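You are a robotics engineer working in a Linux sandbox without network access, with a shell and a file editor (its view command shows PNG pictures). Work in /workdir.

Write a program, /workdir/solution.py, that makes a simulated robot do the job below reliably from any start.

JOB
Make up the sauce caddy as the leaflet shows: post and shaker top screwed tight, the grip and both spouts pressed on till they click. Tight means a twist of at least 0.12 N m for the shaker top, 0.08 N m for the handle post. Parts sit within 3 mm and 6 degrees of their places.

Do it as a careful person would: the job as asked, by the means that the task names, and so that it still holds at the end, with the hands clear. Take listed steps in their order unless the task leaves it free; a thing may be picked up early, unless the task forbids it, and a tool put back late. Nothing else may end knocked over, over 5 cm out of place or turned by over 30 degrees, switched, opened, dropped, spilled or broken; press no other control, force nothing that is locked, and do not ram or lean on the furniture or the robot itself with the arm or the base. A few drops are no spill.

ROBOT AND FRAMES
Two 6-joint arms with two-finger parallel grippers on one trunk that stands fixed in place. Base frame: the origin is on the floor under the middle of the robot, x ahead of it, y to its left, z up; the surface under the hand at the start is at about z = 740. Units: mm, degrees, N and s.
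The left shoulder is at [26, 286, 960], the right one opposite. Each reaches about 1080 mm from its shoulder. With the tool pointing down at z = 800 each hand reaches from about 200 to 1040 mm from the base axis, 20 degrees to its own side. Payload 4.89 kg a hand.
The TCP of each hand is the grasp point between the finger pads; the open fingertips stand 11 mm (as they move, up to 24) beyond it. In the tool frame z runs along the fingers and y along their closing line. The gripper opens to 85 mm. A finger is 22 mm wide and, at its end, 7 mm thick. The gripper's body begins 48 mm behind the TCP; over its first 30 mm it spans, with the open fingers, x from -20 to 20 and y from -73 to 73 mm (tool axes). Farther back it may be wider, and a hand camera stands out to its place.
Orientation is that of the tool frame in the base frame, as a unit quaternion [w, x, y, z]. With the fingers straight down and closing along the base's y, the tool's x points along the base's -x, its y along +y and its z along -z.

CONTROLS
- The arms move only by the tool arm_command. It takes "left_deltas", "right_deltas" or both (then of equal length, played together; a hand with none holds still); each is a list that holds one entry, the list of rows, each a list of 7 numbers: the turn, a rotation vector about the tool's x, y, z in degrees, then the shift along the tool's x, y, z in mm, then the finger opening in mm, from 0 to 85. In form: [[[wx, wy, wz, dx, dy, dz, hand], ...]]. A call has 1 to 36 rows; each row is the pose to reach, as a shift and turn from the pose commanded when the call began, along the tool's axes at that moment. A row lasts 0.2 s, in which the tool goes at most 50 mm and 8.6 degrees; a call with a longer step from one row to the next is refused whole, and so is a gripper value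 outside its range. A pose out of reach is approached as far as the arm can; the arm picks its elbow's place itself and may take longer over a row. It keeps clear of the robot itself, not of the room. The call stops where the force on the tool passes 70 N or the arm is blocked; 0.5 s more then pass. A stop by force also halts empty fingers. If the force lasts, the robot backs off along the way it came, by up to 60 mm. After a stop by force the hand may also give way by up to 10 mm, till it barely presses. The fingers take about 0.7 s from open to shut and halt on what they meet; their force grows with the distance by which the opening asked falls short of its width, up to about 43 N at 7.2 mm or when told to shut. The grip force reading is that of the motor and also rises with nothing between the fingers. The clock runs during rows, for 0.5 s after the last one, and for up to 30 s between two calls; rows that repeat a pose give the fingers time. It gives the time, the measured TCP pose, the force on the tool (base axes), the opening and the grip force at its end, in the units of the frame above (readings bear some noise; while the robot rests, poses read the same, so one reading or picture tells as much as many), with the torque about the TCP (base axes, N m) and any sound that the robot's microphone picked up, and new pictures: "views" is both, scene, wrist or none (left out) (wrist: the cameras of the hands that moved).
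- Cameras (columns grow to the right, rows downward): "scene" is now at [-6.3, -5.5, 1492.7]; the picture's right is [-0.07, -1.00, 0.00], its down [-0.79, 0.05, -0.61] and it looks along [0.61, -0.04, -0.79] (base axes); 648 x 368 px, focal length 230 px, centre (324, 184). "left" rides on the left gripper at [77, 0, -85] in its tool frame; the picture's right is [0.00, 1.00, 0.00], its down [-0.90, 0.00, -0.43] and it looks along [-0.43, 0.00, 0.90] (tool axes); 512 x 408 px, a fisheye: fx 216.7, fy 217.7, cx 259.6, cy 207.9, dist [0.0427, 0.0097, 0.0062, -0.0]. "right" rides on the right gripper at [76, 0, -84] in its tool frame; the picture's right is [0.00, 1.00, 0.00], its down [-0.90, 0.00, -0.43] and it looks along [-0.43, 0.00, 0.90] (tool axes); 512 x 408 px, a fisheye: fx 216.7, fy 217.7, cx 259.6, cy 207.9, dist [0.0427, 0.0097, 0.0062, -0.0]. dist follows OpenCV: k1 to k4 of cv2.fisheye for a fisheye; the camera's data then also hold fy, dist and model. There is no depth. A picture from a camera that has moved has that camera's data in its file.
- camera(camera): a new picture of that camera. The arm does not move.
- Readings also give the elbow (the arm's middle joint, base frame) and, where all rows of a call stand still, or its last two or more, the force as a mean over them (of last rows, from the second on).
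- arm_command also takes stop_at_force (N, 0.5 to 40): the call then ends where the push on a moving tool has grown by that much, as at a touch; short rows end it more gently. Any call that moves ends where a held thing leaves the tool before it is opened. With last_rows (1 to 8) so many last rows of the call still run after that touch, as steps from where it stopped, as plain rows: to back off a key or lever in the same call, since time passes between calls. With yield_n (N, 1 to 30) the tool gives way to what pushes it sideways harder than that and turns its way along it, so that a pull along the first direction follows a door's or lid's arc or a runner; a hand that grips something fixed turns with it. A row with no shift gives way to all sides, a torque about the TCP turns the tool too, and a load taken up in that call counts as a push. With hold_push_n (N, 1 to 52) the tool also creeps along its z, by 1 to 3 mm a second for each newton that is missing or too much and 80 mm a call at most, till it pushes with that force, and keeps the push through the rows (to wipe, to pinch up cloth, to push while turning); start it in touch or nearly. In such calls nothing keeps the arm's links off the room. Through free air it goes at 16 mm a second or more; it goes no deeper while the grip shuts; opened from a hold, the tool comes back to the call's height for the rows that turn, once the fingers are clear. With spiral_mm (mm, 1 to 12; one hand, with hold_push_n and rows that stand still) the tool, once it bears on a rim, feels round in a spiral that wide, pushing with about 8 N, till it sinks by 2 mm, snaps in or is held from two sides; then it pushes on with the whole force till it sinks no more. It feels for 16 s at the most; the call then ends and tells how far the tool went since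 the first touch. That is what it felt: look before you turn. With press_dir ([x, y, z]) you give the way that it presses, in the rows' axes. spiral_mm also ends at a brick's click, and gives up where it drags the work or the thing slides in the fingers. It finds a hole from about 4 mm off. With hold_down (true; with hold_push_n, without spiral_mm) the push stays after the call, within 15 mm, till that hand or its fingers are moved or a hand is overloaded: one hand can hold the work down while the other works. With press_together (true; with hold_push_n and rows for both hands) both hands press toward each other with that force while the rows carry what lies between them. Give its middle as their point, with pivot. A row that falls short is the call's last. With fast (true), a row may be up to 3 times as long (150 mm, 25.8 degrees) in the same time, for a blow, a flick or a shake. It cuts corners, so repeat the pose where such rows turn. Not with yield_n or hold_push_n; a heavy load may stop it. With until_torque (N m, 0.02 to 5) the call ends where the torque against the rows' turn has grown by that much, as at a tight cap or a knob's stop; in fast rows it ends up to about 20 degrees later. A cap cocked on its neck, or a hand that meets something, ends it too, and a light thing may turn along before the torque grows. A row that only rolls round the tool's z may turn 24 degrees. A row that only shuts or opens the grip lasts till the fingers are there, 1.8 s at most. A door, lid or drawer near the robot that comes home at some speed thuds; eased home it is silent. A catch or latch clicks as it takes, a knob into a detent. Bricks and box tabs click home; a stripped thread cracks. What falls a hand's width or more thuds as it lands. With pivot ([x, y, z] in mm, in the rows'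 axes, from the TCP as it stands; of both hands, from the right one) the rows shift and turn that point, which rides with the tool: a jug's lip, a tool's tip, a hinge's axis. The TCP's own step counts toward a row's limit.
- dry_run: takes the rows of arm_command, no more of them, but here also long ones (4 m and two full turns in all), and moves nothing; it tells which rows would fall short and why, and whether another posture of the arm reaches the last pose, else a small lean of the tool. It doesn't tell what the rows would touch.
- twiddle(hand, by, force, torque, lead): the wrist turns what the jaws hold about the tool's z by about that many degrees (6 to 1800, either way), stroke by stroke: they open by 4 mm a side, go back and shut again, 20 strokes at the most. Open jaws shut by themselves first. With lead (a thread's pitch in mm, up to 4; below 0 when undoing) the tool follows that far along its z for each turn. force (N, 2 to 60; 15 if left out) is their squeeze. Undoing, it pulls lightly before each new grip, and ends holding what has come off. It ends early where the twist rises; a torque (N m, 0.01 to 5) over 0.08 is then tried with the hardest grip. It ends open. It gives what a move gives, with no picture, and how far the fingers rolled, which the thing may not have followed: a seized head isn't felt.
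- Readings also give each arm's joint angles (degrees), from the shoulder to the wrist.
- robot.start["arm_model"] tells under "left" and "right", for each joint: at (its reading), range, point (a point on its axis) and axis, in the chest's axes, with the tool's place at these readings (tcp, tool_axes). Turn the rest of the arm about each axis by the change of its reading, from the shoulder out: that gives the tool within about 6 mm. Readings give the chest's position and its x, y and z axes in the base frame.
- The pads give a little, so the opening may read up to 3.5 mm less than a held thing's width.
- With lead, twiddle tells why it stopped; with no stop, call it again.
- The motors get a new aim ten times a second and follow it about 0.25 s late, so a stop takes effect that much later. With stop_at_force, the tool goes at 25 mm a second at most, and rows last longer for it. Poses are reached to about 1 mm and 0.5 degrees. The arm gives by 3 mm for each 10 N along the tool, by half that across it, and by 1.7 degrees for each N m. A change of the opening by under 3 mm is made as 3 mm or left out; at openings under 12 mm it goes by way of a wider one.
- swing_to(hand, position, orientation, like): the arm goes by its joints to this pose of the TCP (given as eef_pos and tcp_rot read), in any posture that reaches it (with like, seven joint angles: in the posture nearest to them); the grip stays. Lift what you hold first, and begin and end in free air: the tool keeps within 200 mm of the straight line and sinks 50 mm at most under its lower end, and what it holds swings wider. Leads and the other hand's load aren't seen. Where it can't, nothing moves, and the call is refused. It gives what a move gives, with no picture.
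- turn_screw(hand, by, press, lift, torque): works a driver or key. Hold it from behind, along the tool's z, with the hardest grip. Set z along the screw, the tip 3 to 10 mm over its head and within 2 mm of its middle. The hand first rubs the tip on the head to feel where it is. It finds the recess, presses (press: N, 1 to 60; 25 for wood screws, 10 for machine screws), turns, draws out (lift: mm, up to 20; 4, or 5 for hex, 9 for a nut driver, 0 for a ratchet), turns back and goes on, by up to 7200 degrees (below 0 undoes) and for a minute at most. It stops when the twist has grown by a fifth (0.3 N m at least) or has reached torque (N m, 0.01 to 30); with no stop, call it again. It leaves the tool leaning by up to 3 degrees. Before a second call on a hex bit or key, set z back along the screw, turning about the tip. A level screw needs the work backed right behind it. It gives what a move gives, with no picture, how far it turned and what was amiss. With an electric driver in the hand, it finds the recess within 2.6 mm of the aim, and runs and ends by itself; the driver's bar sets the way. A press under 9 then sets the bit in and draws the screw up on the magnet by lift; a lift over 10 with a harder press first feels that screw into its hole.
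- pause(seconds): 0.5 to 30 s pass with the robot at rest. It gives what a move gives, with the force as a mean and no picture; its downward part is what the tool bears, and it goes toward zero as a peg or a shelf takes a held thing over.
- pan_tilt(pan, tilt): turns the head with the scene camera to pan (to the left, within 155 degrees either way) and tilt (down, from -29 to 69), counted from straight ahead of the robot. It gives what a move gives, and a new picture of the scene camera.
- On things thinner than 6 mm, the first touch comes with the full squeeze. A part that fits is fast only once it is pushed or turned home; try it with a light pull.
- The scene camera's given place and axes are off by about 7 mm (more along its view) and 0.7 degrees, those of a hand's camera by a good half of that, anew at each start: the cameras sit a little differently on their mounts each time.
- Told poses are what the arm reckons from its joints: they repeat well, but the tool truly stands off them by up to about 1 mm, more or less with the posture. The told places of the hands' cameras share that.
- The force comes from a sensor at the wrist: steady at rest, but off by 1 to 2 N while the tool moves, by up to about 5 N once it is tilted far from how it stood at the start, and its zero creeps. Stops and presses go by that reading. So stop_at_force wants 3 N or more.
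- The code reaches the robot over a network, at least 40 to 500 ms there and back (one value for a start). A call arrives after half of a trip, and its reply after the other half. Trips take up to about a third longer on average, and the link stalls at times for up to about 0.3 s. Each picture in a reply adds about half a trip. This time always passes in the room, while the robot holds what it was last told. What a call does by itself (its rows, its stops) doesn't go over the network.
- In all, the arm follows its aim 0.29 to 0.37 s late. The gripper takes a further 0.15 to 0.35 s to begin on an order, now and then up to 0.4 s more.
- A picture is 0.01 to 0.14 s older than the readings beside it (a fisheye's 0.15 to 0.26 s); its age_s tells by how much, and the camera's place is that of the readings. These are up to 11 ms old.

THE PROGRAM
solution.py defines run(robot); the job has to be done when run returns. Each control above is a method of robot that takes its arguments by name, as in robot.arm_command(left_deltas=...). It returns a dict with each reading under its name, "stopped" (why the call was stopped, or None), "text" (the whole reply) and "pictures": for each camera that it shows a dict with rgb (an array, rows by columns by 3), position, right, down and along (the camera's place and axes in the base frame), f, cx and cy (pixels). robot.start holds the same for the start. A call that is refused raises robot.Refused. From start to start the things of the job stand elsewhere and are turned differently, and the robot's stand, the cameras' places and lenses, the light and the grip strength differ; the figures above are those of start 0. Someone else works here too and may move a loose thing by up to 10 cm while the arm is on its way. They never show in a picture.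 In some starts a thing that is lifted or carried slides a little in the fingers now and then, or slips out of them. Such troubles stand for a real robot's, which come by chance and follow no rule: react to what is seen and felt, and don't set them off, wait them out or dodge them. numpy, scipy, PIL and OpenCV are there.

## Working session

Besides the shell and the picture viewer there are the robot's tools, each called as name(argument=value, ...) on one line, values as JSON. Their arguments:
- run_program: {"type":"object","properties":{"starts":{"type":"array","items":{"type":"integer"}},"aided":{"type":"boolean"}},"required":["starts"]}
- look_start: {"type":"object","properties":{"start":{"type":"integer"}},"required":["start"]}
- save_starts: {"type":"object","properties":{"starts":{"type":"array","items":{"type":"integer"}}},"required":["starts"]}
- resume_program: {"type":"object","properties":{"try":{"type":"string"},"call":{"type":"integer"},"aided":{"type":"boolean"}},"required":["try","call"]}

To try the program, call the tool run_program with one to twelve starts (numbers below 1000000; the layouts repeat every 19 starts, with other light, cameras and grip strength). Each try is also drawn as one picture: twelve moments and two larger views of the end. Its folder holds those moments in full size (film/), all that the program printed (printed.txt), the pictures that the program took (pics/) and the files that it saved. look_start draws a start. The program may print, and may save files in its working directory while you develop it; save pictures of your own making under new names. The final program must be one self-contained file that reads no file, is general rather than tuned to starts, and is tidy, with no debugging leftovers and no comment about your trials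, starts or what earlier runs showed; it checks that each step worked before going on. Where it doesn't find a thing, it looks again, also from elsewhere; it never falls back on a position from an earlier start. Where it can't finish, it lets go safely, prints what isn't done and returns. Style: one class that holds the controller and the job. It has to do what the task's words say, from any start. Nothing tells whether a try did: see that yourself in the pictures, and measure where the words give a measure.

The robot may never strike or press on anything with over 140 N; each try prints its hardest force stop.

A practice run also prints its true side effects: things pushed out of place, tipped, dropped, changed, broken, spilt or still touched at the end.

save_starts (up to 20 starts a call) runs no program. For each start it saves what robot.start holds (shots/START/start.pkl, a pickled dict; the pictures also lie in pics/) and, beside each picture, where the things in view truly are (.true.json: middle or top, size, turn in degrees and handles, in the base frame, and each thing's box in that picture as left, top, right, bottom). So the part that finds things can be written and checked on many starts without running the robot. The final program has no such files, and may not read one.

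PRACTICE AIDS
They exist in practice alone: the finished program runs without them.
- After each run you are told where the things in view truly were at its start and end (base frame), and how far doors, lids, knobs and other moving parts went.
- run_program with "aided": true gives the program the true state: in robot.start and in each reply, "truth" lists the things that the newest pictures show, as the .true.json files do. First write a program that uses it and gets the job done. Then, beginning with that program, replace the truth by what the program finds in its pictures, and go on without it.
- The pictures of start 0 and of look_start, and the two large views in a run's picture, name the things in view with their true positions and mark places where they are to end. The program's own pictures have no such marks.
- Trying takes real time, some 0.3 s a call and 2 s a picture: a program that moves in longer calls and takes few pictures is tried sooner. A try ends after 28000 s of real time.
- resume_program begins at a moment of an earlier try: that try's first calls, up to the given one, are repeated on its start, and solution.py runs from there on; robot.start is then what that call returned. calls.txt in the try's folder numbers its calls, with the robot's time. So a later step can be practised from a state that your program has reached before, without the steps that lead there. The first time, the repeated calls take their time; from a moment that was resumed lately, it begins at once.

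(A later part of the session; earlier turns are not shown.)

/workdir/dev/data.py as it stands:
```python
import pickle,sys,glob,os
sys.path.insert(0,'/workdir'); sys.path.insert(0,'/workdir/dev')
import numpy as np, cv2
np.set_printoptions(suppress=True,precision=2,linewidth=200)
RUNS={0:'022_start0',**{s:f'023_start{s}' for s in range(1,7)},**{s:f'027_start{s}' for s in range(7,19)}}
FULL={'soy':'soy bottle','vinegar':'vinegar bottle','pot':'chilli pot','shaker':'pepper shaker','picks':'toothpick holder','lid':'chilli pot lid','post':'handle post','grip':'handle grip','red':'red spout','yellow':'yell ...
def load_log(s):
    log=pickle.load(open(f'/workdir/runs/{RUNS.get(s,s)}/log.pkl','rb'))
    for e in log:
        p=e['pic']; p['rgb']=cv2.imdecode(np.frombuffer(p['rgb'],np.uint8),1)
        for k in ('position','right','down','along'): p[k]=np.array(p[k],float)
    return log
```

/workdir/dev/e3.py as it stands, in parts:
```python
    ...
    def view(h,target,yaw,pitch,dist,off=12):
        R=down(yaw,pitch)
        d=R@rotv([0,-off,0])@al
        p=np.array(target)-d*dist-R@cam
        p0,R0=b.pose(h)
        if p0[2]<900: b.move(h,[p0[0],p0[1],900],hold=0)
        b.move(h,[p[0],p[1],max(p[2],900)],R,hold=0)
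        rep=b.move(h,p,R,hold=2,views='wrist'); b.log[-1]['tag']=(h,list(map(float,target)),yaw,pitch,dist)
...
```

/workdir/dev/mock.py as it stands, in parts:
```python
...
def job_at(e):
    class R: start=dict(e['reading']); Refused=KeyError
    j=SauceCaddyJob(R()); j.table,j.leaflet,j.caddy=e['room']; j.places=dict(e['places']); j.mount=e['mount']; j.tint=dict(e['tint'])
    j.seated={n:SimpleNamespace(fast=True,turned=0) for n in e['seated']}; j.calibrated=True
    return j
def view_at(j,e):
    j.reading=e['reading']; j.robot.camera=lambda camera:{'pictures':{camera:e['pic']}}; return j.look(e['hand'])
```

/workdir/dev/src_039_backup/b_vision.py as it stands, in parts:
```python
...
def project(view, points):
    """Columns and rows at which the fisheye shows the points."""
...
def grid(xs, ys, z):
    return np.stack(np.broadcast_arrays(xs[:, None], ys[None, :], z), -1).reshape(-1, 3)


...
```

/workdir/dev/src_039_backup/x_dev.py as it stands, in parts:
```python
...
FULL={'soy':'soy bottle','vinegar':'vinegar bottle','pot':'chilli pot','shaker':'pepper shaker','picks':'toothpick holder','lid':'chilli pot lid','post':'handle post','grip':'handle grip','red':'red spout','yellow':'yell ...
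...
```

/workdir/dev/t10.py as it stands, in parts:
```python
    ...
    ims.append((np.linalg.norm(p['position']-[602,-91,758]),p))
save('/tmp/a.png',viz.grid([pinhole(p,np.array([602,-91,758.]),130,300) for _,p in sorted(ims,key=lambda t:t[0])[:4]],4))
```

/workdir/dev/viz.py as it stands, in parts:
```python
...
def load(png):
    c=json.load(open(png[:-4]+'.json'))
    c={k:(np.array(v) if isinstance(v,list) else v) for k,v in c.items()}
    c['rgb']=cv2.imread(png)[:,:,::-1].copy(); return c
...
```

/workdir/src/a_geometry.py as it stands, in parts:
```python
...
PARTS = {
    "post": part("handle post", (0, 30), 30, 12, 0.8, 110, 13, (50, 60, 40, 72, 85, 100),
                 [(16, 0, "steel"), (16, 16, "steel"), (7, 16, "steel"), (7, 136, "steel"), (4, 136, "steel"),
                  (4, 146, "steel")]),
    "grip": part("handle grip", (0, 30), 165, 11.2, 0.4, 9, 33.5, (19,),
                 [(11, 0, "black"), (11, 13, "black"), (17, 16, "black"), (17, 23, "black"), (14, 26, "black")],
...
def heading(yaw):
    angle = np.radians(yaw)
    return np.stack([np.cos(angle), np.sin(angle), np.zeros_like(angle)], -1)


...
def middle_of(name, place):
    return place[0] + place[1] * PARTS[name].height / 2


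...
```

```bash
cd /workdir; cat src/b_vision.py
```

```text
# ------------------------------------------------------------------------------------------------------------ vision

def mounted(view, mount):
    """The view with its camera shifted and turned (mm and degrees, in its own axes) from where it is said to be."""
    position, axes = view.told
    return SimpleNamespace(**{**vars(view), "position": position + axes @ mount[:3],
                              "axes": axes @ Rotation.from_rotvec(mount[3:], degrees=True).as_matrix()})


def project(view, points):
    """Columns and rows at which the fisheye shows the points."""
    local = (points - view.position.astype(points.dtype)) @ view.axes.astype(points.dtype)
    radius = np.hypot(local[..., 0], local[..., 1]) + 1e-6
    angle = np.arctan2(radius, local[..., 2])
    k1, k2, k3, k4 = view.dist
    square = angle * angle
    scale = angle * (1 + square * (k1 + square * (k2 + square * (k3 + square * k4)))) / radius
    return local[..., :2] * scale[..., None] * view.focal + view.centre


def pixel_index(view, points):
    """Rows and columns for looking the points up; those outside the picture land on its border."""
    pixels = (project(view, points) + 0.5).astype(int)
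    return np.clip(pixels[..., 1], 0, view.clear.shape[0] - 1), np.clip(pixels[..., 0], 0, view.clear.shape[1] - 1)


def silhouette(view, solids, grow=0):
    """The pixels covered by convex solids, each given as a cloud of points."""
    mask = np.zeros(view.clear.shape, np.uint8)
    for points in solids:
        pixels = project(view, points)[(points - view.position) @ view.axes[:, 2] > 0]
        if len(pixels):
            cv2.fillConvexPoly(mask, cv2.convexHull(np.round(pixels).astype(np.int32)), 1)
    return cv2.dilate(mask, np.ones((2 * grow + 1, 2 * grow + 1), np.uint8)) > 0


def covered(view, places, grow):
    """The pixels covered by parts at the given places."""
    ring, solids = heading(np.arange(0, 360, 22.5)), []
    for name, (origin, axis) in places.items():
        circles = [origin + (ring * radius + Z * height) @ axes_about(axis).T for radius, height in PARTS[name].profile]
        solids += [np.vstack(pair) for pair in zip(circles, circles[1:])]
    return silhouette(view, solids, grow)


def make_view(picture, mount, gripper):
    """Wrap a hand camera's picture; `clear` marks the pixels that show the room rather than the gripper's points."""
    log = np.log(cv2.GaussianBlur(np.asarray(picture["rgb"], np.float32), (0, 0), 0.7) + 10)
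    red, green, blue = np.moveaxis(log, -1, 0)
    axes = np.array([picture[key] for key in ("right", "down", "along")], float).T
    view = mounted(SimpleNamespace(
        told=(np.array(picture["position"], float), axes), focal=np.float32([picture["f"], picture["fy"]]),
        centre=np.float32([picture["cx"], picture["cy"]]), dist=[float(k) for k in picture["dist"]], red=red,
        blue=blue, tones=np.stack([red - green, blue - green, (red + green + blue) / 3]), likeness={}), mount)
    clear = np.zeros(red.shape, np.uint8)
    cv2.circle(clear, tuple(int(c) for c in view.centre), int(1.12 * picture["f"]), 1, -1)
    gripper = gripper[(gripper - view.position) @ view.axes[:, 2] > 15]
    sizes = 8 * picture["f"] / np.linalg.norm(gripper - view.position, axis=1)
    for (column, row), size in zip(project(view, gripper), sizes):
        cv2.circle(clear, (int(column), int(row)), int(size), 0, -1)
    clear[[0, -1]] = clear[:, [0, -1]] = 0
    view.clear = clear > 0
    return view


def balance(view, tint=None):
    """Measure a view's tones against the table's, the bluest large area unless its tint is given; return that tint."""
    tones = view.tones[:, view.clear]
    if tint is None:
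        blueness = tones[1] - tones[0]
        tint = np.median(tones[:2, blueness > np.percentile(blueness, 92)], 1)
    for reach in (0.08, 0.06, 0.05):
        table = tones[:, np.hypot(*(tones[:2] - tint[:, None])) < reach]
        if table.shape[1] > 1500:
            tint = np.median(table[:2], 1)
    lightness = np.percentile((table if table.shape[1] > 300 else tones)[2], 55)
    view.tones = view.tones - np.float32([*tint, lightness])[:, None, None]
    return tint


def likeness(view, colour):
    """For each pixel, from 0 to 1, how well it fits a colour."""
    if colour not in view.likeness:
        (a0, b0), (a1, b1), spread, (darkest, lightest) = COLOURS[colour]
        a, b, light = view.tones[0] - a0, view.tones[1] - b0, view.tones[2]
        share = np.clip((a * (a1 - a0) + b * (b1 - b0)) / ((a1 - a0) ** 2 + (b1 - b0) ** 2), 0, 1)
        off = ((a - share * (a1 - a0)) ** 2 + (b - share * (b1 - b0)) ** 2) / spread ** 2
        off += ((light - np.clip(light, darkest, lightest)) / 0.22) ** 2
        fit = (np.exp(-0.5 * off) * view.clear).astype(np.float16)
        second = SECOND_COLOURS.get(colour)
        view.likeness[colour] = np.maximum(fit, likeness(view, second)) if second else fit
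    return view.likeness[colour]


def seen_as(views, points, colour):
    """The mean likeness to a colour at each point, over the views that have it in sight."""
    total, count = 0.0, 1e-3
    for view in views:
        index = pixel_index(view, points)
        total, count = total + likeness(view, colour)[index].astype(np.float32), count + view.clear[index]
    return total / count


def grid(xs, ys, z):
    return np.stack(np.broadcast_arrays(xs[:, None], ys[None, :], z), -1).reshape(-1, 3)


def placed(frames, points):
    """Points given in the axes of a frame (x, y, yaw), for any number of frames."""
    frames = np.asarray(frames, points.dtype)[..., None, :3]
    cos, sin = np.cos(np.radians(frames[..., 2])), np.sin(np.radians(frames[..., 2]))
    u, v, z = points.T
    x, y = frames[..., 0] + u * cos - v * sin, frames[..., 1] + u * sin + v * cos
    return np.stack(np.broadcast_arrays(x, y, z), -1)


def climb(score, values, steps, halvings):
    """Pattern search for the values with the best score, halving the steps whenever it comes to rest."""
    offsets = np.stack(np.meshgrid(*[[0, -1, 1] if step else [0] for step in steps]), -1).reshape(-1, len(steps))
    for _ in range(40):
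        scores = score(values + offsets * steps)
        values = values + offsets[scores.argmax()] * steps
        if scores.argmax() == 0:
            steps, halvings = steps / 2, halvings - 1
            if halvings < 0:
                break
    return values, scores.max()


def find_table(views):
    """The near, far, right and left edge of the blue table top."""
    xs, ys = np.arange(150, 1150, 4.0), np.arange(-700, 700, 4.0)
    blue = np.max([seen_as([view], grid(xs, ys, TABLE), "table") for view in views], 0).reshape(len(xs), -1) > 0.6
    blue = cv2.morphologyEx(blue.astype(np.uint8), cv2.MORPH_OPEN, np.ones((5, 5), np.uint8))
    _, labels, stats, _ = cv2.connectedComponentsWithStats(blue)
    rows, columns = np.nonzero(blue & (stats[labels, cv2.CC_STAT_AREA] > 700))
    if len(rows) < 3000:
        raise RuntimeError("the table is not in sight")
    return np.r_[np.percentile(xs[rows], [0.3, 99.8]), np.percentile(ys[columns], [0.3, 99.7])]


def on_leaflet(across, up):
    """Points on the leaflet's face in its own axes; below zero, `up` runs out over the table."""
    return np.stack(np.broadcast_arrays(np.minimum(0.259 * up, up), across, TABLE + 0.966 * np.maximum(up, 0)), -1)


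def find_leaflet(views, table):
    """Look for the white sheet's lower margin, with no white before it and beside it."""
    along, ends, rises = np.linspace(-200, 200, 21), np.repeat([-1, 1], 4), np.tile([6, 14, 22, 30], 2)
    bands = [(on_leaflet(along, 5), 2), (on_leaflet(204 * ends, rises), 2), (on_leaflet(along, -5), -1),
             (on_leaflet(along, -12), -1), (on_leaflet(218 * ends, rises), -2)]

    def score(leaflets):
        return sum(weight * seen_as(views, placed(leaflets, band), "paper").sum(1) for band, weight in bands) / 58

    xs, ys = np.arange(table[0] + 150, table[1] + 1, 6), np.arange(table[2] + 150, table[3] - 149, 12)
    guesses = np.vstack([grid(xs, ys, yaw) for yaw in range(-9, 10, 3)])
    leaflet, share = climb(score, guesses[score(guesses).argmax()], np.array([3, 8, 1.0]), 3)
    if share < 0.45:
        raise RuntimeError("the leaflet is not in sight")
    return leaflet


def find_caddy(views, table):
    """Look for a wooden rectangle of the caddy's size on the table; which way round it stands is left open."""
    inside = grid(np.linspace(-98, 98, 8), np.linspace(-57, 57, 5), DECK)
    around = box_points((-117, 117), (-76, 76), (DECK, DECK), 24)
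    around = around[(abs(around[:, 0]) > 116) | (abs(around[:, 1]) > 75)]

    def score(caddies):
        return (seen_as(views, placed(caddies, inside), "wood").mean(1)
                - seen_as(views, placed(caddies, around), "wood").mean(1))

    cells = grid(np.arange(table[0] + 40, table[1] - 40, 12), np.arange(table[2] + 40, table[3] - 40, 12), DECK)
    cells = cells[np.argsort(-seen_as(views, cells, "wood"))[:400]]
    guesses = np.vstack([cells * [1, 1, 0] + Z * yaw for yaw in range(0, 180, 10)])
    caddy, share = climb(score, guesses[score(guesses).argmax()], np.array([6, 6, 4.0]), 2)
    if share < 0.3:
        raise RuntimeError("the caddy is not in sight")
    return caddy


def caddy_edges(caddy, eye):
    """Points and outward directions along the wells' rims and round the caddy as seen from an eye; which are rims."""
    ring, along = heading(np.arange(0, 360, 7.5)), np.linspace(-0.92, 0.92, 40)[:, None]
    points = [np.r_[PARTS[name].seat, DECK] + radius * ring for name, radius in WELLS.items()]
    normals = [ring] * len(WELLS)
    eye = np.r_[local_xy(caddy, *eye[:2]), 0]
    for side in range(4):
        out, half, length = heading(90.0 * side), CADDY_HALF[side % 2], CADDY_HALF[1 - side % 2]
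        height = TABLE if out @ eye > half else DECK
        points.append(out * half + along * length * heading(90.0 * side + 90) + Z * height)
        normals.append(np.tile(out, (len(along), 1)))
    points = np.vstack(points)
    return points, np.vstack(normals), np.arange(len(points)) < len(WELLS) * len(ring)


def find_edges(view, caddy, reach, rims):
    """Look across the caddy's expected edges, up to `reach` pixels each way, for where they really are.

    Returns the edge points in the caddy's axes, the pixels and directions found for them, and how many were in sight.
    """
    points, normals, is_rim = caddy_edges(caddy, view.position)
    pixels, ahead, aside = (project(view, placed(caddy, points + 0.1 * step))
                            for step in (0, normals, np.cross(Z, normals)))
    across = unit((aside - pixels)[:, ::-1] * [1, -1])
    across *= np.sign(np.sum(across * (ahead - pixels), 1))[:, None]
    offsets = np.arange(-reach - 2, reach + 2.01, 0.25)
    where = np.moveaxis(pixels[:, None] + offsets[:, None] * across[:, None], -1, 0)[::-1]
    red, blue = (map_coordinates(channel, where, order=1) for channel in (view.red, view.blue))
    slope = 4 * gaussian_filter1d(np.where(is_rim[:, None], red, blue - red), 2.5, axis=1, order=1)[:, 8:-8]
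    best = slope.argmax(1)
    in_sight = map_coordinates(view.free, where, order=0).all(1) & (rims | ~is_rim)
    found = in_sight & (slope.max(1) > np.where(is_rim, 0.03, 0.08)) & (best > 0) & (best < slope.shape[1] - 1)
    return points[found], (pixels + offsets[8 + best, None] * across)[found], across[found], in_sight.sum()


def fit_caddy(views, caddy, places, far=True, calibrate=False):
    """Move the caddy, and if asked the camera's mount, till its edges lie where the pictures show them.

    `far` starts with a wide search.  Also tells the number of edge points that the parts leave in sight, and the share
    of them that fit.
    """
    def cameras(values):
        return [mounted(view, values[3:]) for view in views] if calibrate else views

    def misses(values):
        return np.concatenate([np.sum((project(view, placed(values, points)) - pixels) * across, 1)
                               for view, (points, pixels, across, _) in zip(cameras(values), edges)])

    def costs(values):
        return np.r_[misses(values), (values - start) / [30, 30, 30, 8, 8, 8, 0.8, 0.8, 0.8][:len(start)]]

    for view in views:
        view.free = view.clear & ~covered(view, places, 4)
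    values = start = np.r_[caddy, np.zeros(6 * calibrate)]
    for reach, rims in [(16, False), (8, False)] * far + [(4, True), (2, True), (2, True)]:
        edges = [find_edges(view, values[:3], reach, rims) for view in cameras(values)]
        values = least_squares(costs, values, loss="soft_l1", f_scale=reach / 8, max_nfev=25).x
    in_sight = sum(edge[3] for edge in edges)
    return SimpleNamespace(caddy=values[:3], mount=values[3:], in_sight=in_sight,
                           share=np.sum(abs(misses(values)) < 0.8) / (in_sight + 1))


def set_backdrop(view, table, leaflet, caddy):
    """Note for each pixel how well it fits what would show there without the parts.

    `open` marks the pixels beside the leaflet, and `plain` those of them that show the table or the caddy.
    """
    near, far, right, left = table + [3, -3, 3, -3]
    corners = [[x, y, TABLE, 0, 0] for x, y in ((near, right), (near, left), (far, left), (far, right), (near, right))]
    outline = np.round(project(view, interpolate(corners, 20, 1)[:, :3])).astype(np.int32)
    on_table = cv2.fillPoly(np.zeros(view.clear.shape, np.uint8), [outline], 1) > 0
    box = box_points((-CADDY_HALF[0], CADDY_HALF[0]), (-CADDY_HALF[1], CADDY_HALF[1]), (TABLE, DECK), 30)
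    on_caddy = silhouette(view, [placed(caddy, box)], 2)
    strip = on_leaflet(np.linspace(0, 71, 5)[:, None], np.array([-2.0, 150, 300])).reshape(-1, 3)
    strip = np.vstack([strip, strip * [0, 1, 0] + [146, 0, TABLE]])
    view.open = view.clear & ~silhouette(view, [placed(leaflet, strip + [0, y, 0]) for y in range(-213, 213, 71)])
    view.plain = view.open & (on_table | on_caddy)
    grey = np.max([likeness(view, colour) for colour in ("paper", "white", "black", "pepper")], 0)
    view.backdrop = np.where(on_caddy, np.maximum(likeness(view, "wood"), likeness(view, "table")),
                             np.where(on_table, likeness(view, "table"), grey))


@lru_cache(maxsize=None)
def surface(name, pitch):
    """Evenly spread points on a part in its own axes, with their normals, areas and colours."""
    spec = PARTS[name]
    corners = np.vstack([[0, 0], spec.profile, [0, spec.height]])
    colours = [*spec.colours, "chilli" if name == "pot" else spec.colours[-1]]
    rings = []
    for low, high, colour in zip(corners, corners[1:], colours):
        length = np.linalg.norm(high - low)
        steps = max(1, round(length / pitch))
        for radius, height in low + (high - low) * (np.arange(steps)[:, None] + 0.5) / steps:
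            count = max(3, round(2 * np.pi * radius / pitch))
            ring = heading(np.arange(count) * 360 / count + 137.5 * len(rings))
            rings.append((ring * radius + Z * height, (ring * (high - low)[1] - Z * (high - low)[0]) / length,
                          np.full(count, 2 * np.pi * radius * length / steps / count), np.full(count, colour)))
    return [np.concatenate(column) for column in zip(*rings)]


@lru_cache(maxsize=None)
def attitudes(name):
    """The ways a part can rest, upright first: how far its axis is tilted, and how high its origin lies."""
    spec = PARTS[name]
    heights = np.arange(0.5, spec.height)
    centre = np.array([0, np.average(heights, weights=radius_at(name, heights) ** 2)])
    corners = np.vstack([spec.profile, spec.profile * [-1, 1]])
    hull = ConvexHull(corners)
    found = [(90.0, 7.0)] if name == "post" else []  # with its foot over the table's edge
    for (out, up, offset), ends in zip(hull.equations, corners[hull.simplices]):
        before, after = sorted((ends - centre) @ [up, -out])
        if out > -1e-6 and before < 1 and after > -1 and after - before > 5:
            found.append((np.degrees(np.arccos(np.clip(-up, -1, 1))), -offset))
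    return [(tilt, height) for tilt, height in sorted(found) if tilt < 179 or spec.height < 100]


def match(views, name, rest, frames, pitch):
    """Compare the views with a part at each frame (x and y of its middle, azimuth).

    `rest` is its tilt, the height of its origin over the ground, and the height of the ground.  Returns the pixels
    that have its colours, those that show the backdrop instead, and how many there are to judge by.
    """
    tilt, height, ground = rest
    points, normals, areas, colours = surface(name, pitch)
    turn = Rotation.from_euler("y", tilt, degrees=True).as_matrix()
    middle = Z * (ground + height + turn[2, 2] * PARTS[name].height / 2)
    points, normals = (points - Z * PARTS[name].height / 2) @ turn.T, normals @ turn.T
    if TABLE < ground < DECK:
        areas = areas * (points[:, 2] + middle[2] > DECK)
    kinds, kind = np.unique(colours, return_inverse=True)
    room_points = placed(frames, (points + middle).astype(np.float32))
    sums = 0
    for view in views:
        eye = np.stack(np.broadcast_arrays(*local_xy(frames.T, *view.position[:2]), view.position[2]), -1) - middle
        distance = np.linalg.norm(eye, axis=1, keepdims=True)
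        facing = (eye @ normals.T - np.sum(points * normals, 1)) / distance
        index = pixel_index(view, room_points)
        weight = np.maximum(facing, 0) * areas * np.minimum(view.focal[0] / distance, 1.2) ** 2 * view.free[index]
        if "steel" in kinds:  # stands out only against the table, and only where it does not mirror it
            weight *= view.plain[index] & (2 * facing * normals[:, 2] - eye[:, 2:] / distance > -0.2)
        if "sauce" in kinds:  # glass mirrors the table at flat angles
            weight *= (colours != "sauce") | (facing > 0.3)
        fit = np.choose(kind, [likeness(view, colour)[index] for colour in kinds])
        sums += np.sum(weight * [fit, view.backdrop[index], 0.4 + 0.6 * view.plain[index], np.ones(fit.shape)], 2)
    return SimpleNamespace(votes=sums[0] - sums[1], share=(sums[0] - sums[1]) / (sums[2] + 60),
                           colour=(sums[0] + 25) / (sums[3] + 50))


def find_spots(views, table, leaflet, caddy, others):
    """The cells of the table and of the caddy's deck on which most views show something not yet accounted for."""
    cells = grid(np.arange(table[0] - 6, table[1] - 20, 6), np.arange(table[2] - 6, table[3] + 7, 6), TABLE)
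    behind, across = local_xy(leaflet, cells[:, 0], cells[:, 1])
    cells = cells[(behind < 0) | (abs(across) > 225)]
    cells[:, 2] = ground_at(caddy, cells[:, 0], cells[:, 1])
    odd, seen = 0.0, 0.0
    for view in views:
        index = pixel_index(view, cells + Z * 10)
        counts = (view.plain & ~covered(view, others, 2))[index]
        odd, seen = odd + counts * (view.backdrop[index] < 0.5), seen + counts
    return cells[odd > 0.55 * seen + 0.3]


def thickest(spots, count):
    """The middles of the largest clusters of spots."""
    middles = []
    while len(spots) and len(middles) < count:
        distances = np.linalg.norm(spots[:, None] - spots, axis=2)
        index = np.sum(distances < 20, 1).argmax()
        middles.append(spots[index])
        spots = spots[distances[index] > 80]
    return middles


def find_part(views, name, spots, resting, others, azimuths=None):
    """Search round the spots (x, y, height of the ground) for a part in any of the given attitudes."""
    for view in views:
        view.free = view.open & ~covered(view, others, 1)
    guesses, fits = [], []
    azimuths = azimuths or range(0, 360, 10 if PARTS[name].height > 100 else 30)
    for tilt, height in resting:
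        for ground in np.unique(spots[:, 2]):
            frames = np.vstack([spots[spots[:, 2] == ground] * [1, 1, 0] + Z * azimuth
                                for azimuth in (azimuths if 1 < tilt < 179 else [0])])
            shares = np.concatenate([match(views, name, (tilt, height, ground), batch, 9).share
                                     for batch in np.array_split(frames, len(frames) // 1000 + 1)])
            for _ in range(3):
                frame = frames[shares.argmax()]
                guesses.append((shares.max(), (tilt, height, ground), frame))
                turned = abs((frames[:, 2] - frame[2] + 180) % 360 - 180) > 45
                shares[(np.linalg.norm((frames - frame)[:, :2], axis=1) < 25) & ~turned] = -np.inf
    for _, rest, frame in sorted(guesses, key=lambda guess: -guess[0])[:1 + 2 * len(resting)]:
        frame, votes = climb(lambda frames: match(views, name, rest, frames, 3).votes, frame,
                             np.array([3, 3, 4.0 * (1 < rest[0] < 179)]), 2)
        axis = heading(frame[2]) * np.sin(np.radians(rest[0])) + Z * np.cos(np.radians(rest[0]))
        origin = np.r_[frame[:2] - axis[:2] * PARTS[name].height / 2, rest[1] + rest[2]]
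        fits.append(SimpleNamespace(place=(origin, axis), votes=votes, shares=[
            match(some, name, rest, frame[None], 3).share[0] for some in (views, views[-1:])]))
    best = max(fit.shares[0] for fit in fits)
    return max(fits, key=lambda fit: (fit.shares[0] > best - 0.15, fit.votes * abs(fit.shares[0])))


def find_again(views, name, place, others):
    """Search for a part close to where it was, resting as it did."""
    tilt, height = min(attitudes(name), key=lambda attitude: abs(attitude[0] - tilt_of(place)))
    x, y, _ = middle_of(name, place)
    spots = grid(x + np.arange(-12, 13, 6), y + np.arange(-12, 13, 6), np.round(place[0][2] - height, 1))
    return find_part(views, name, spots, [(tilt, height)], others, [azimuth_of(place) + turn for turn in (-10, 0, 10)])


def shows(views, name, origin, others):
    """False if the views lack a part's colours where it would stand upright, or show the backdrop there instead."""
    for view in views:
        reach = np.linalg.norm((origin - view.position)[:2]) - 20
        view.free = view.clear & ~covered(view, {
            other: place for other, place in others.items()
            if PARTS[other].host == name or np.linalg.norm((place[0] - view.position)[:2]) < reach}, 2)
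    found = match(views, name, (0, 0, origin[2]), origin[None] * [1, 1, 0], 3)
    return found.colour[0] > 0.3 and found.share[0] > -0.25


def shows_holes(view, point):
    """Whether there are small dark spots round a point, as the shaker top has on its dome but not inside."""
    def lightness(points):
        return map_coordinates(view.tones[2], project(view, points).T[::-1], order=1)

    cells = grid(np.arange(-8, 8, 0.5), np.arange(-8, 8, 0.5), 0)
    cells = point + cells[np.linalg.norm(cells, axis=1) < 8]
    around = [lightness(cells + step) + lightness(cells - step) for step in 2 * heading(np.arange(0, 180, 45.0))]
    return np.percentile(np.min(around, 0) / 2 - lightness(cells), 97) > 0.04
```

```bash
cd /workdir; cat runs/041_start72/printed.txt | cut -c1-160; grep -n "find grip\|== stand\|== survey\|feel grip\|DROP" runs/041_start72/trace.txt | cut -c1-150 | head -70
```

```text
DROP grip from [707.5  35.3 134.1] call 179
Setback: dropped.
  in aim grip 181 left [707.6  35.1 906.2  43.8   0. ] ['thud']
  true grip [626.0, 64.0, 753.0] 180 | seen [627.2  63.  753. ] 180
Setback: the handle grip slipped out of the fingers.
  in stand grip 239 left [625.9  54.7 797.1  89.8  24.8] []
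  true grip [621.0, 43.0, 753.0] 180 | seen [622.8  42.  753. ] 180
  true grip [610.0, 219.0, 757.0] 90 | seen [611.5 218.2 757. ] 90
  true grip [611.0, 218.0, 753.0] 0 | seen [613.8 219.8 753. ] 180
  true grip [612.0, 218.0, 757.0] 90 | seen [613.8 217.5 757. ] 90
  true grip [612.0, 198.0, 753.0] 0 | seen [613.  200.2 753. ] 180
  true grip [611.0, 199.0, 757.0] 90 | seen [611.5 198.8 757. ] 90
  true grip [612.0, 198.0, 753.0] 0 | seen [613.8 200.2 753. ] 180
Setback: the handle grip does not come to stand free.
  in survey 659 right [ 665.7 -312.9  965.8  -20.     0.1] []
  true grip [612.0, 198.0, 753.0] 0 | seen [613.8 201.8 753. ] 180
  true grip [613.0, 197.0, 757.0] 90 | seen [615.2 196.5 757. ] 90
  true grip [612.0, 198.0, 753.0] 0 | seen [613.8 198.  753. ] 0
DROP vinegar from [ 735.3 -125.5   61.8] call 907
Setback: dropped.
  in aim vinegar 909 right [ 735.8 -125.9  935.2   27.3   -0.1] []
  true vinegar [735.0, -125.0, 829.0] 0 | seen [ 736.8 -126.   829. ] 0
Setback: the chilli pot slipped out of the fingers.
  in aim pot 1082 left [709.   48.9 888.4 -50.7  12.2] []
  true pot [645.0, 81.0, 764.0] 90 | seen [646.8  80.2 764. ] 90
  true pot [572.0, -202.0, 766.0] 0 | seen [ 571.8 -202.5  766. ] 0
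The caddy is made up.
cpu 142 pecks {'post': 3, 'grip': 10, 'red': 6}
1:== survey call 0 t 0.0 pic 0
16:    find grip 12 44 [629.5  50.2 753. ] tilt 0 0.78 0.51 err [1.5 0.2 0. ] 0
18:== stand post call 54 t 71.8 pic 16
60:    find grip 1 25 [629.5  50.2 753. ] tilt 0 0.82 0.82 err [1.5 0.2 0. ] 0
61:    find grip 2 25 [629.5  51.  753. ] tilt 0 0.87 0.89 err [1.5 1.  0. ] 0
64:DROP grip from [707.5  35.3 134.1] call 179
67:== survey call 183 t 339.5 pic 24
79:    find grip 12 43 [627.2  63.  753. ] tilt 180 0.75 0.41 err [ 1.2 -1.   0. ] 180
82:== stand grip call 225 t 398.9 pic 36
83:    find grip 1 25 [626.5  63.8 753. ] tilt 180 0.76 0.76 err [ 0.5 -0.2  0. ] 180
85:    find grip 2 25 [626.5  64.5 753. ] tilt 180 0.84 0.86 err [0.5 0.5 0. ] 180
88:== survey call 242 t 432.7 pic 38
100:    find grip 12 45 [622.8  42.  753. ] tilt 180 0.81 0.43 err [ 1.8 -1.   0. ] 180
103:== stand grip call 286 t 496.7 pic 50
104:    find grip 1 25 [622.8  41.2 753. ] tilt 180 0.79 0.79 err [ 1.8 -1.8  0. ] 180
106:    find grip 2 25 [622.8  42.8 753. ] tilt 180 0.87 0.89 err [ 1.8 -0.2  0. ] 180
107:    feel grip True [ -70.2  266.1 -148.2] [-3.7, -2.3, 4.0]
108:== survey call 304 t 539.9 pic 52
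120:    find grip 12 46 [611.5 218.2 757. ] tilt 90 0.55 0.00 err [ 1.5 -0.8  0. ] 90
123:== stand grip call 348 t 603.8 pic 64
124:    find grip 1 25 [610.8 220.5 757. ] tilt 90 0.60 0.60 err [0.8 1.5 0. ] 90
126:    find grip 2 25 [610.8 220.5 757. ] tilt 90 0.79 0.86 err [0.8 1.5 0. ] 90
127:    feel grip True [ -77.3  255.2 -166.6] [-3.2, -1.3, 2.0]
128:== survey call 366 t 637.5 pic 66
140:    find grip 12 45 [613.8 219.8 753. ] tilt 180 0.72 0.00 err [2.8 1.8 0. ] 0
143:== stand grip call 410 t 700.7 pic 78
144:    find grip 1 25 [616.  218.2 753. ] tilt 180 0.90 0.90 err [5.  0.2 0. ] 0
146:    find grip 2 25 [616. 219. 753.] tilt 180 0.90 0.86 err [5. 1. 0.] 0
147:    feel grip True [ -71.4  266.3 -153. ] [-3.4, -2.6, 4.1]
148:== survey call 428 t 736.5 pic 80
160:    find grip 12 45 [613.8 217.5 757. ] tilt 90 0.62 0.00 err [ 1.8 -0.5  0. ] 90
163:== stand grip call 472 t 802.5 pic 92
164:    find grip 1 25 [613.  218.2 757. ] tilt 90 0.67 0.67 err [1.  0.2 0. ] 90
166:    find grip 2 25 [613. 219. 757.] tilt 90 0.76 0.79 err [1. 1. 0.] 90
167:    feel grip True [ -77.3  233.5 -163.4] [0.3, -0.6, 0.9]
168:== survey call 490 t 836.2 pic 94
180:    find grip 12 44 [613.  200.2 753. ] tilt 180 0.69 0.00 err [1.  2.2 0. ] 0
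183:== stand grip call 534 t 901.0 pic 106
184:    find grip 1 25 [615.2 199.5 753. ] tilt 180 0.89 0.89 err [3.2 1.5 0. ] 0
186:    find grip 2 25 [616.8 199.5 753. ] tilt 180 0.84 0.79 err [4.8 1.5 0. ] 0
187:    feel grip True [ -67.4  242.5 -153.2] [-2.9, -1.1, 2.8]
188:== survey call 552 t 937.1 pic 108
200:    find grip 12 38 [611.5 198.8 757. ] tilt 90 0.60 0.00 err [ 0.5 -0.2  0. ] 90
203:== stand grip call 596 t 1000.8 pic 120
204:    find grip 1 25 [613.  200.2 757. ] tilt 90 0.65 0.65 err [2.  1.2 0. ] 90
206:    find grip 2 25 [612.2 198.8 757. ] tilt 90 0.74 0.77 err [ 1.2 -0.2  0. ] 90
207:    feel grip True [ -77.7  234.6 -163.3] [-1.1, -1.7, 4.0]
208:== survey call 615 t 1036.3 pic 122
220:    find grip 12 46 [613.8 200.2 753. ] tilt 180 0.68 0.00 err [1.8 2.2 0. ] 0
224:== survey call 661 t 1108.5 pic 134
236:    find grip 12 25 [613.8 201.8 753. ] tilt 180 0.69 0.00 err [1.8 3.8 0. ] 0
239:== stand grip call 703 t 1167.6 pic 146
240:    find grip 1 25 [616. 198. 753.] tilt 180 0.89 0.89 err [4. 0. 0.] 0
242:    find grip 2 25 [617.5 198.8 753. ] tilt 180 0.85 0.82 err [5.5 0.8 0. ] 0
243:    feel grip True [ -66.9  243.7 -153.7] [-4.0, -1.4, 2.7]
244:== survey call 721 t 1203.4 pic 148
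256:    find grip 12 43 [615.2 196.5 757. ] tilt 90 0.67 0.00 err [ 2.2 -0.5  0. ] 90
259:== stand grip call 763 t 1261.5 pic 160
260:    find grip 1 25 [614.5 197.2 757. ] tilt 90 0.65 0.65 err [1.5 0.2 0. ] 90
262:    find grip 2 25 [614.5 197.2 757. ] tilt 90 0.74 0.77 err [1.5 0.2 0. ] 90
263:    feel grip True [ -77.4  234.  -163.6] [-1.0, -1.2, 3.4]
264:== survey call 782 t 1296.7 pic 162
276:    find grip 12 42 [613.8 198.  753. ] tilt 0 0.71 0.00 err [1.8 0.  0. ] 0
279:    find grip 1 25 [613.  198.8 753. ] tilt 0 0.84 0.84 err [1.  0.8 0. ] 0
280:    find grip 2 25 [613.  198.8 753. ] tilt 0 0.88 0.88 err [1.  0.8 0. ] 0
285:    feel grip True [-0.4 -0.5 10.6] [-1.2, 0.1, 1.1]
286:    feel grip True [-1.1 -0.6  1.5] [-0.5, 0.4, 0.9]
314:DROP vinegar from [ 735.3 -125.5   61.8] call 907
317:== survey call 911 t 1489.7 pic 184
385:== survey call 1085 t 1756.3 pic 210
```

```bash
cd /workdir; cat runs/041_start65/printed.txt | cut -c1-160; grep -n "find picks\|== stand\|== survey\|feel picks\|DROP" runs/041_start65/trace.txt | cut -c1-150 | head -50; cat dev/mock.py; cat dev/t8.py
```

```text
Setback: the soy bottle slipped out of the fingers.
  in aim soy 227 right [ 451.6 -272.3  884.6   65.8   -0.2] []
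  true soy [397.0, -315.0, 794.0] 0 | seen [ 397.2 -313.5  794. ] 0
DROP yellow from [447.2  88.7 111.9] call 379
Setback: dropped.
  in aim yellow 381 left [447.4  88.8 878.2  40.6   0.2] []
  true yellow [465.0, 210.0, 756.0] 0 | seen [464.8 211.5 756.5] 0
DROP picks from [397.5 295.   20.9] call 526
Setback: dropped.
  in aim picks 528 left [397.6 295.1 827.4  90.2  -0.2] []
  true picks [398.0, 296.0, 776.0] 0 | seen [398.8 297.  776. ] 180
  true picks [393.0, 266.0, 756.0] 90 | seen [393.5 266.2 755.5] 90
  true picks [392.0, 265.0, 776.0] 0 | seen [392. 267. 776.] 0
DROP lid from [577.1 -87.6 132.2] call 864
Setback: dropped.
  in aim lid 866 left [576.8 -87.4 912.6  85.4   0. ] ['thud']
  true lid [447.0, -129.0, 754.0] 0 | seen [ 447.5 -128.2  754. ] 0
The caddy is made up.
cpu 75 pecks {'grip': 8, 'red': 7, 'picks': 3, 'top': 4}
1:== survey call 0 t 0.0 pic 0
10:    find picks 12 345 [396.5 297.8 776. ] tilt 0 0.90 0.00 err [0.5 2.8 0. ] 0
18:== stand post call 54 t 75.0 pic 16
87:== survey call 230 t 432.4 pic 28
93:    find picks 12 25 [396.5 297.8 776. ] tilt 0 1.08 0.99 err [0.5 2.8 0. ] 0
149:DROP yellow from [447.2  88.7 111.9] call 379
152:== survey call 383 t 677.7 pic 54
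159:    find picks 12 25 [395.8 297.  776. ] tilt 0 1.01 0.00 err [-0.2  2.   0. ] 0
204:    find picks 1 25 [397.2 295.5 776. ] tilt 0 0.79 0.79 err [1.2 0.5 0. ] 0
205:    find picks 2 25 [397.2 295.5 776. ] tilt 0 0.80 0.77 err [1.2 0.5 0. ] 0
208:DROP picks from [397.5 295.   20.9] call 526
211:== survey call 530 t 925.9 pic 80
220:    find picks 12 131 [398.8 297.  776. ] tilt 180 1.04 0.00 err [0.8 1.  0. ] 0
223:== stand picks call 575 t 993.4 pic 92
224:    find picks 1 25 [397.2 297.  776. ] tilt 180 0.72 0.72 err [-0.8  1.   0. ] 0
226:    find picks 2 25 [398.8 297.  776. ] tilt 180 0.72 0.70 err [0.8 1.  0. ] 0
227:    feel picks True [-49.5 180.7   6.7] [-1.0, -2.5, -0.2]
228:== survey call 594 t 1032.1 pic 94
237:    find picks 12 181 [393.5 266.2 755.5] tilt 90 0.88 0.00 err [ 0.5  0.2 -0.5] 90
240:== stand picks call 639 t 1099.3 pic 106
241:    find picks 1 25 [392.8 267.  755.5] tilt 90 0.89 0.89 err [-0.2  1.  -0.5] 90
243:    find picks 2 25 [392.  267.8 755.5] tilt 90 0.92 0.93 err [-1.   1.8 -0.5] 90
244:    feel picks True [-56.1 216.5 -11.4] [-0.7, -3.2, 1.1]
245:== survey call 658 t 1137.1 pic 108
254:    find picks 12 163 [392. 267. 776.] tilt 0 0.87 0.00 err [0. 2. 0.] 0
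257:    find picks 1 25 [392.8 265.5 776. ] tilt 0 0.77 0.77 err [0.8 0.5 0. ] 0
258:    find picks 2 25 [392.8 266.2 776. ] tilt 0 0.78 0.76 err [0.8 1.2 0. ] 0
263:    feel picks True [-0.3  0.   0.1] [0.1, 0.5, -0.2]
323:DROP lid from [577.1 -87.6 132.2] call 864
326:== survey call 868 t 1514.1 pic 130
348:== survey call 935 t 1624.7 pic 146
from data import *
import time
exec(''.join(open('/workdir/src/%s.py'%f).read() for f in ('a_geometry','b_vision','c_motion','d_seeing','e_steps')))
def job_at(e):
    class R: start=dict(e['reading']); Refused=KeyError
    j=SauceCaddyJob(R()); j.table,j.leaflet,j.caddy=e['room']; j.places=dict(e['places']); j.mount=e['mount']; j.tint=dict(e['tint'])
    j.seated={n:SimpleNamespace(fast=True,turned=0) for n in e['seated']}; j.calibrated=True
    return j
def view_at(j,e):
    j.reading=e['reading']; j.robot.camera=lambda camera:{'pictures':{camera:e['pic']}}; return j.look(e['hand'])
import sys,re
from multiprocessing import Pool
from data import *
src=''.join(open('/workdir/src/%s.py'%f).read() for f in ('a_geometry','b_vision','c_motion','d_seeing','e_steps'))
i=src.index("    best = max(fit.shares[0] for fit in fits)"); j=src.index("\n\n",i)
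exec(src[:i]+"    return fits"+src[j:])
def job_at(e):
    class R: start=dict(e['reading']); Refused=KeyError
    j=SauceCaddyJob(R()); j.table,j.leaflet,j.caddy=e['room']; j.places=dict(e['places']); j.mount=e['mount']; j.tint=dict(e['tint'])
    j.seated={n:SimpleNamespace(fast=True,turned=0) for n in e['seated']}; j.calibrated=True
    return j
def view_at(j,e):
    j.reading=e['reading']; j.robot.camera=lambda camera:{'pictures':{camera:e['pic']}}; return j.look(e['hand'])
def one(run):
    log=load_log(run); out=[]; k=16; seen=set()
    while k<len(log)-12:
        if log[k]['tag']=='survey' and log[k-1]['tag']!='survey':
            es=log[k:k+12]; miss=[n for n in PARTS if n not in es[0]['places']]
            if len(miss)==1 and all(e['tag']=='survey' for e in es):
                n=miss[0]; j=job_at(es[0]); t=es[-1]['truth'][FULL[n]]
                key=(n,tuple(np.round(np.array(t['centre'])/15)))
                if key not in seen:
                    seen.add(key)
                    vs=[view_at(j,e) for e in es]
                    spots=find_spots(vs,j.table,j.leaflet,j.caddy,j.places)
                    seats=[j.home(w) for w in WELLS if w not in j.seated]
                    fits=find_part(vs,n,np.vstack([spots,*seats,j.home(n)+Z*proud(n)]),attitudes(n),j.places)
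                    out.append((run,n,t['tilt'],[(round(tilt_of(f.place)),float(np.linalg.norm(middle_of(n,f.place)-t['centre'])),float(f.votes),float(f.shares[0])) for f in fits]))
            k+=12
        else: k+=1
    return out
if __name__=='__main__':
    runs=sorted(os.path.basename(p) for g in sys.argv[1:] for p in glob.glob('/workdir/runs/'+g) if os.path.exists(p+'/log.pkl'))
    with Pool(2) as p: R=sum(p.map(one,runs,1),[])
    pickle.dump(R,open('/tmp/fits.pkl','wb'))
    for run,n,tilt,fits in R:
        best=max(f[3] for f in fits)
        a=max(fits,key=lambda f:(f[3]>best-0.15,f[2])); b=max(fits,key=lambda f:f[2]*abs(f[3]))
        f=lambda x:'tilt %d err %.0f v %.0f s %.2f'%x
        print(run,n,tilt,'|',f(a),*(('| NEW',f(b)) if a!=b else ()))
```

```bash
cd /workdir/dev; cat > t12.py <<'E'
from mock import *
tiles=[]
def crop(v,e,p,r=26):
    c=project(v,p[None])[0]; s=r*v.focal[0]/np.linalg.norm(p-v.position)
    M=np.float32([[s/60,0,c[0]-s],[0,s/60,c[1]-s]])
    im=cv2.warpAffine(e['pic']['rgb'],M,(120,120),flags=cv2.WARP_INVERSE_MAP|cv2.INTER_CUBIC)
    return np.clip(im*1.6,0,255).astype(np.uint8)
for run,name in [('041_start65','picks'),('041_start72','grip')]:
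    L=load_log(run)
    for e in L:
        if e['tag'] in('stand '+name,'fetch '+name):
            j=job_at(e); v=view_at(j,e); t=e['truth'][FULL[name]]
            im=crop(v,e,np.array(t['centre'])+Z*(PARTS[name].height/2 if t['tilt']!=90 else 0),45 if name=='picks' else 28)
            cv2.putText(im,str(t['tilt']),(2,12),0,0.45,(255,255,0)); tiles.append(im)
while len(tiles)%10: tiles.append(tiles[0]*0)
cv2.imwrite('/tmp/a.png',np.vstack([np.hstack(tiles[i:i+10]) for i in range(0,len(tiles),10)])[...,::-1])
E
python3 t12.py
```

```text
(no output)
```

View /tmp/a.png

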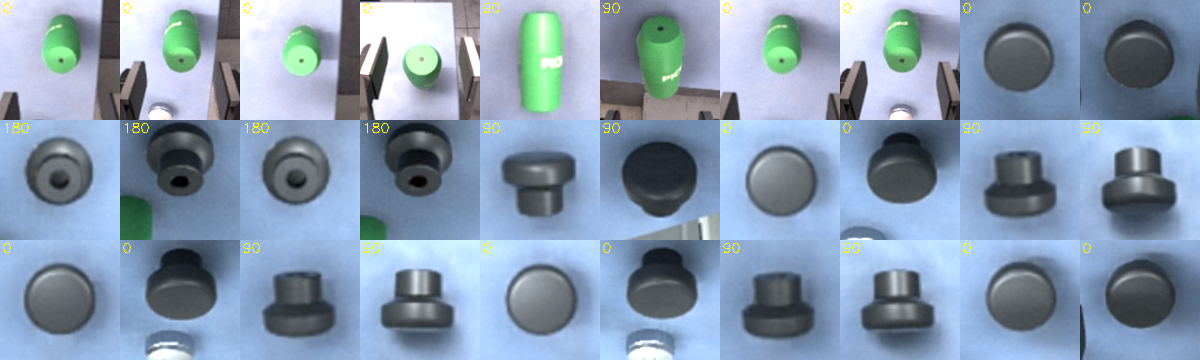

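```bash
cd /workdir/dev; cat > t13.py <<'E'
from mock import *
from multiprocessing import Pool
def holes(view, point, reach):
    def lightness(points):
        return map_coordinates(view.tones[2], project(view, points).T[::-1], order=1)
    cells = grid(np.arange(-8, 8, 0.5), np.arange(-8, 8, 0.5), 0)
    cells = point + cells[np.linalg.norm(cells, axis=1) < 8]
    around = [lightness(cells + step) + lightness(cells - step) for step in reach * heading(np.arange(0, 180, 45.0))]
    return np.percentile(np.min(around, 0) / 2 - lightness(cells), 97)
def one(run):
    out=[]; L=pickle.load(open(f'/workdir/runs/{run}/log.pkl','rb'))
    for k,e in enumerate(L):
        for name in ('picks','grip'):
            if e['tag'] in('stand '+name,'fetch '+name,'verify '+name) and L[k-1]['tag']!=e['tag'] and FULL[name] in e['truth'] and name in e['places']:
                t=e['truth'][FULL[name]]
                if 10<t['tilt']<170: continue
                p=e['pic']; p['rgb']=cv2.imdecode(np.frombuffer(p['rgb'],np.uint8),1)
                j=job_at(e); v=view_at(j,e)
                pt=middle_of(name,e['places'][name])+Z*(PARTS[name].height/2-1)
                out.append((run,name,e['tag'].split()[0],t['tilt']>90,np.linalg.norm(pt-v.position),[holes(v,pt,r) for r in (2,3,4,5,6)]))
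    return out
runs=sorted(os.path.basename(p) for g in ('03[1-8]*','04*') for p in glob.glob('/workdir/runs/'+g) if os.path.exists(p+'/log.pkl'))
with Pool(2) as p: R=sum(p.map(one,runs,1),[])
np.set_printoptions(precision=3)
for name in ('picks','grip'):
    for tag in ('stand','fetch','verify'):
        for inv in (False,True):
            A=np.array([r[5] for r in R if r[1]==name and r[2]==tag and r[3]==inv])
            if len(A): print(name,tag,inv,len(A),'d %.0f'%np.mean([r[4] for r in R if r[1]==name and r[2]==tag and r[3]==inv]),'min',A.min(0),'med',np.median(A,0),'max',A.max(0))
E
OMP_NUM_THREADS=1 python3 t13.py
```

```text
picks stand False 1 d 180 min [0.08  0.197 0.285 0.312 0.31 ] med [0.08  0.197 0.285 0.312 0.31 ] max [0.08  0.197 0.285 0.312 0.31 ]
picks fetch False 66 d 178 min [0.043 0.134 0.194 0.216 0.214] med [0.076 0.191 0.282 0.3   0.297] max [0.123 0.27  0.382 0.39  0.385]
picks verify False 59 d 223 min [0.024 0.049 0.069 0.074 0.074] med [0.063 0.158 0.231 0.253 0.254] max [0.102 0.219 0.317 0.341 0.337]
grip stand False 4 d 208 min [0.004 0.004 0.003 0.002 0.   ] med [0.005 0.006 0.006 0.005 0.002] max [0.01  0.01  0.009 0.01  0.003]
grip stand True 2 d 209 min [0.169 0.311 0.436 0.551 0.654] med [0.171 0.325 0.458 0.577 0.676] max [0.174 0.339 0.479 0.603 0.697]
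grip fetch False 77 d 178 min [0.006 0.009 0.011 0.013 0.014] med [0.015 0.021 0.023 0.027 0.032] max [0.038 0.049 0.05  0.056 0.063]
grip verify False 71 d 218 min [ 0.003  0.004  0.003  0.001 -0.001] med [0.01  0.015 0.019 0.022 0.025] max [0.028 0.041 0.058 0.065 0.062]
```

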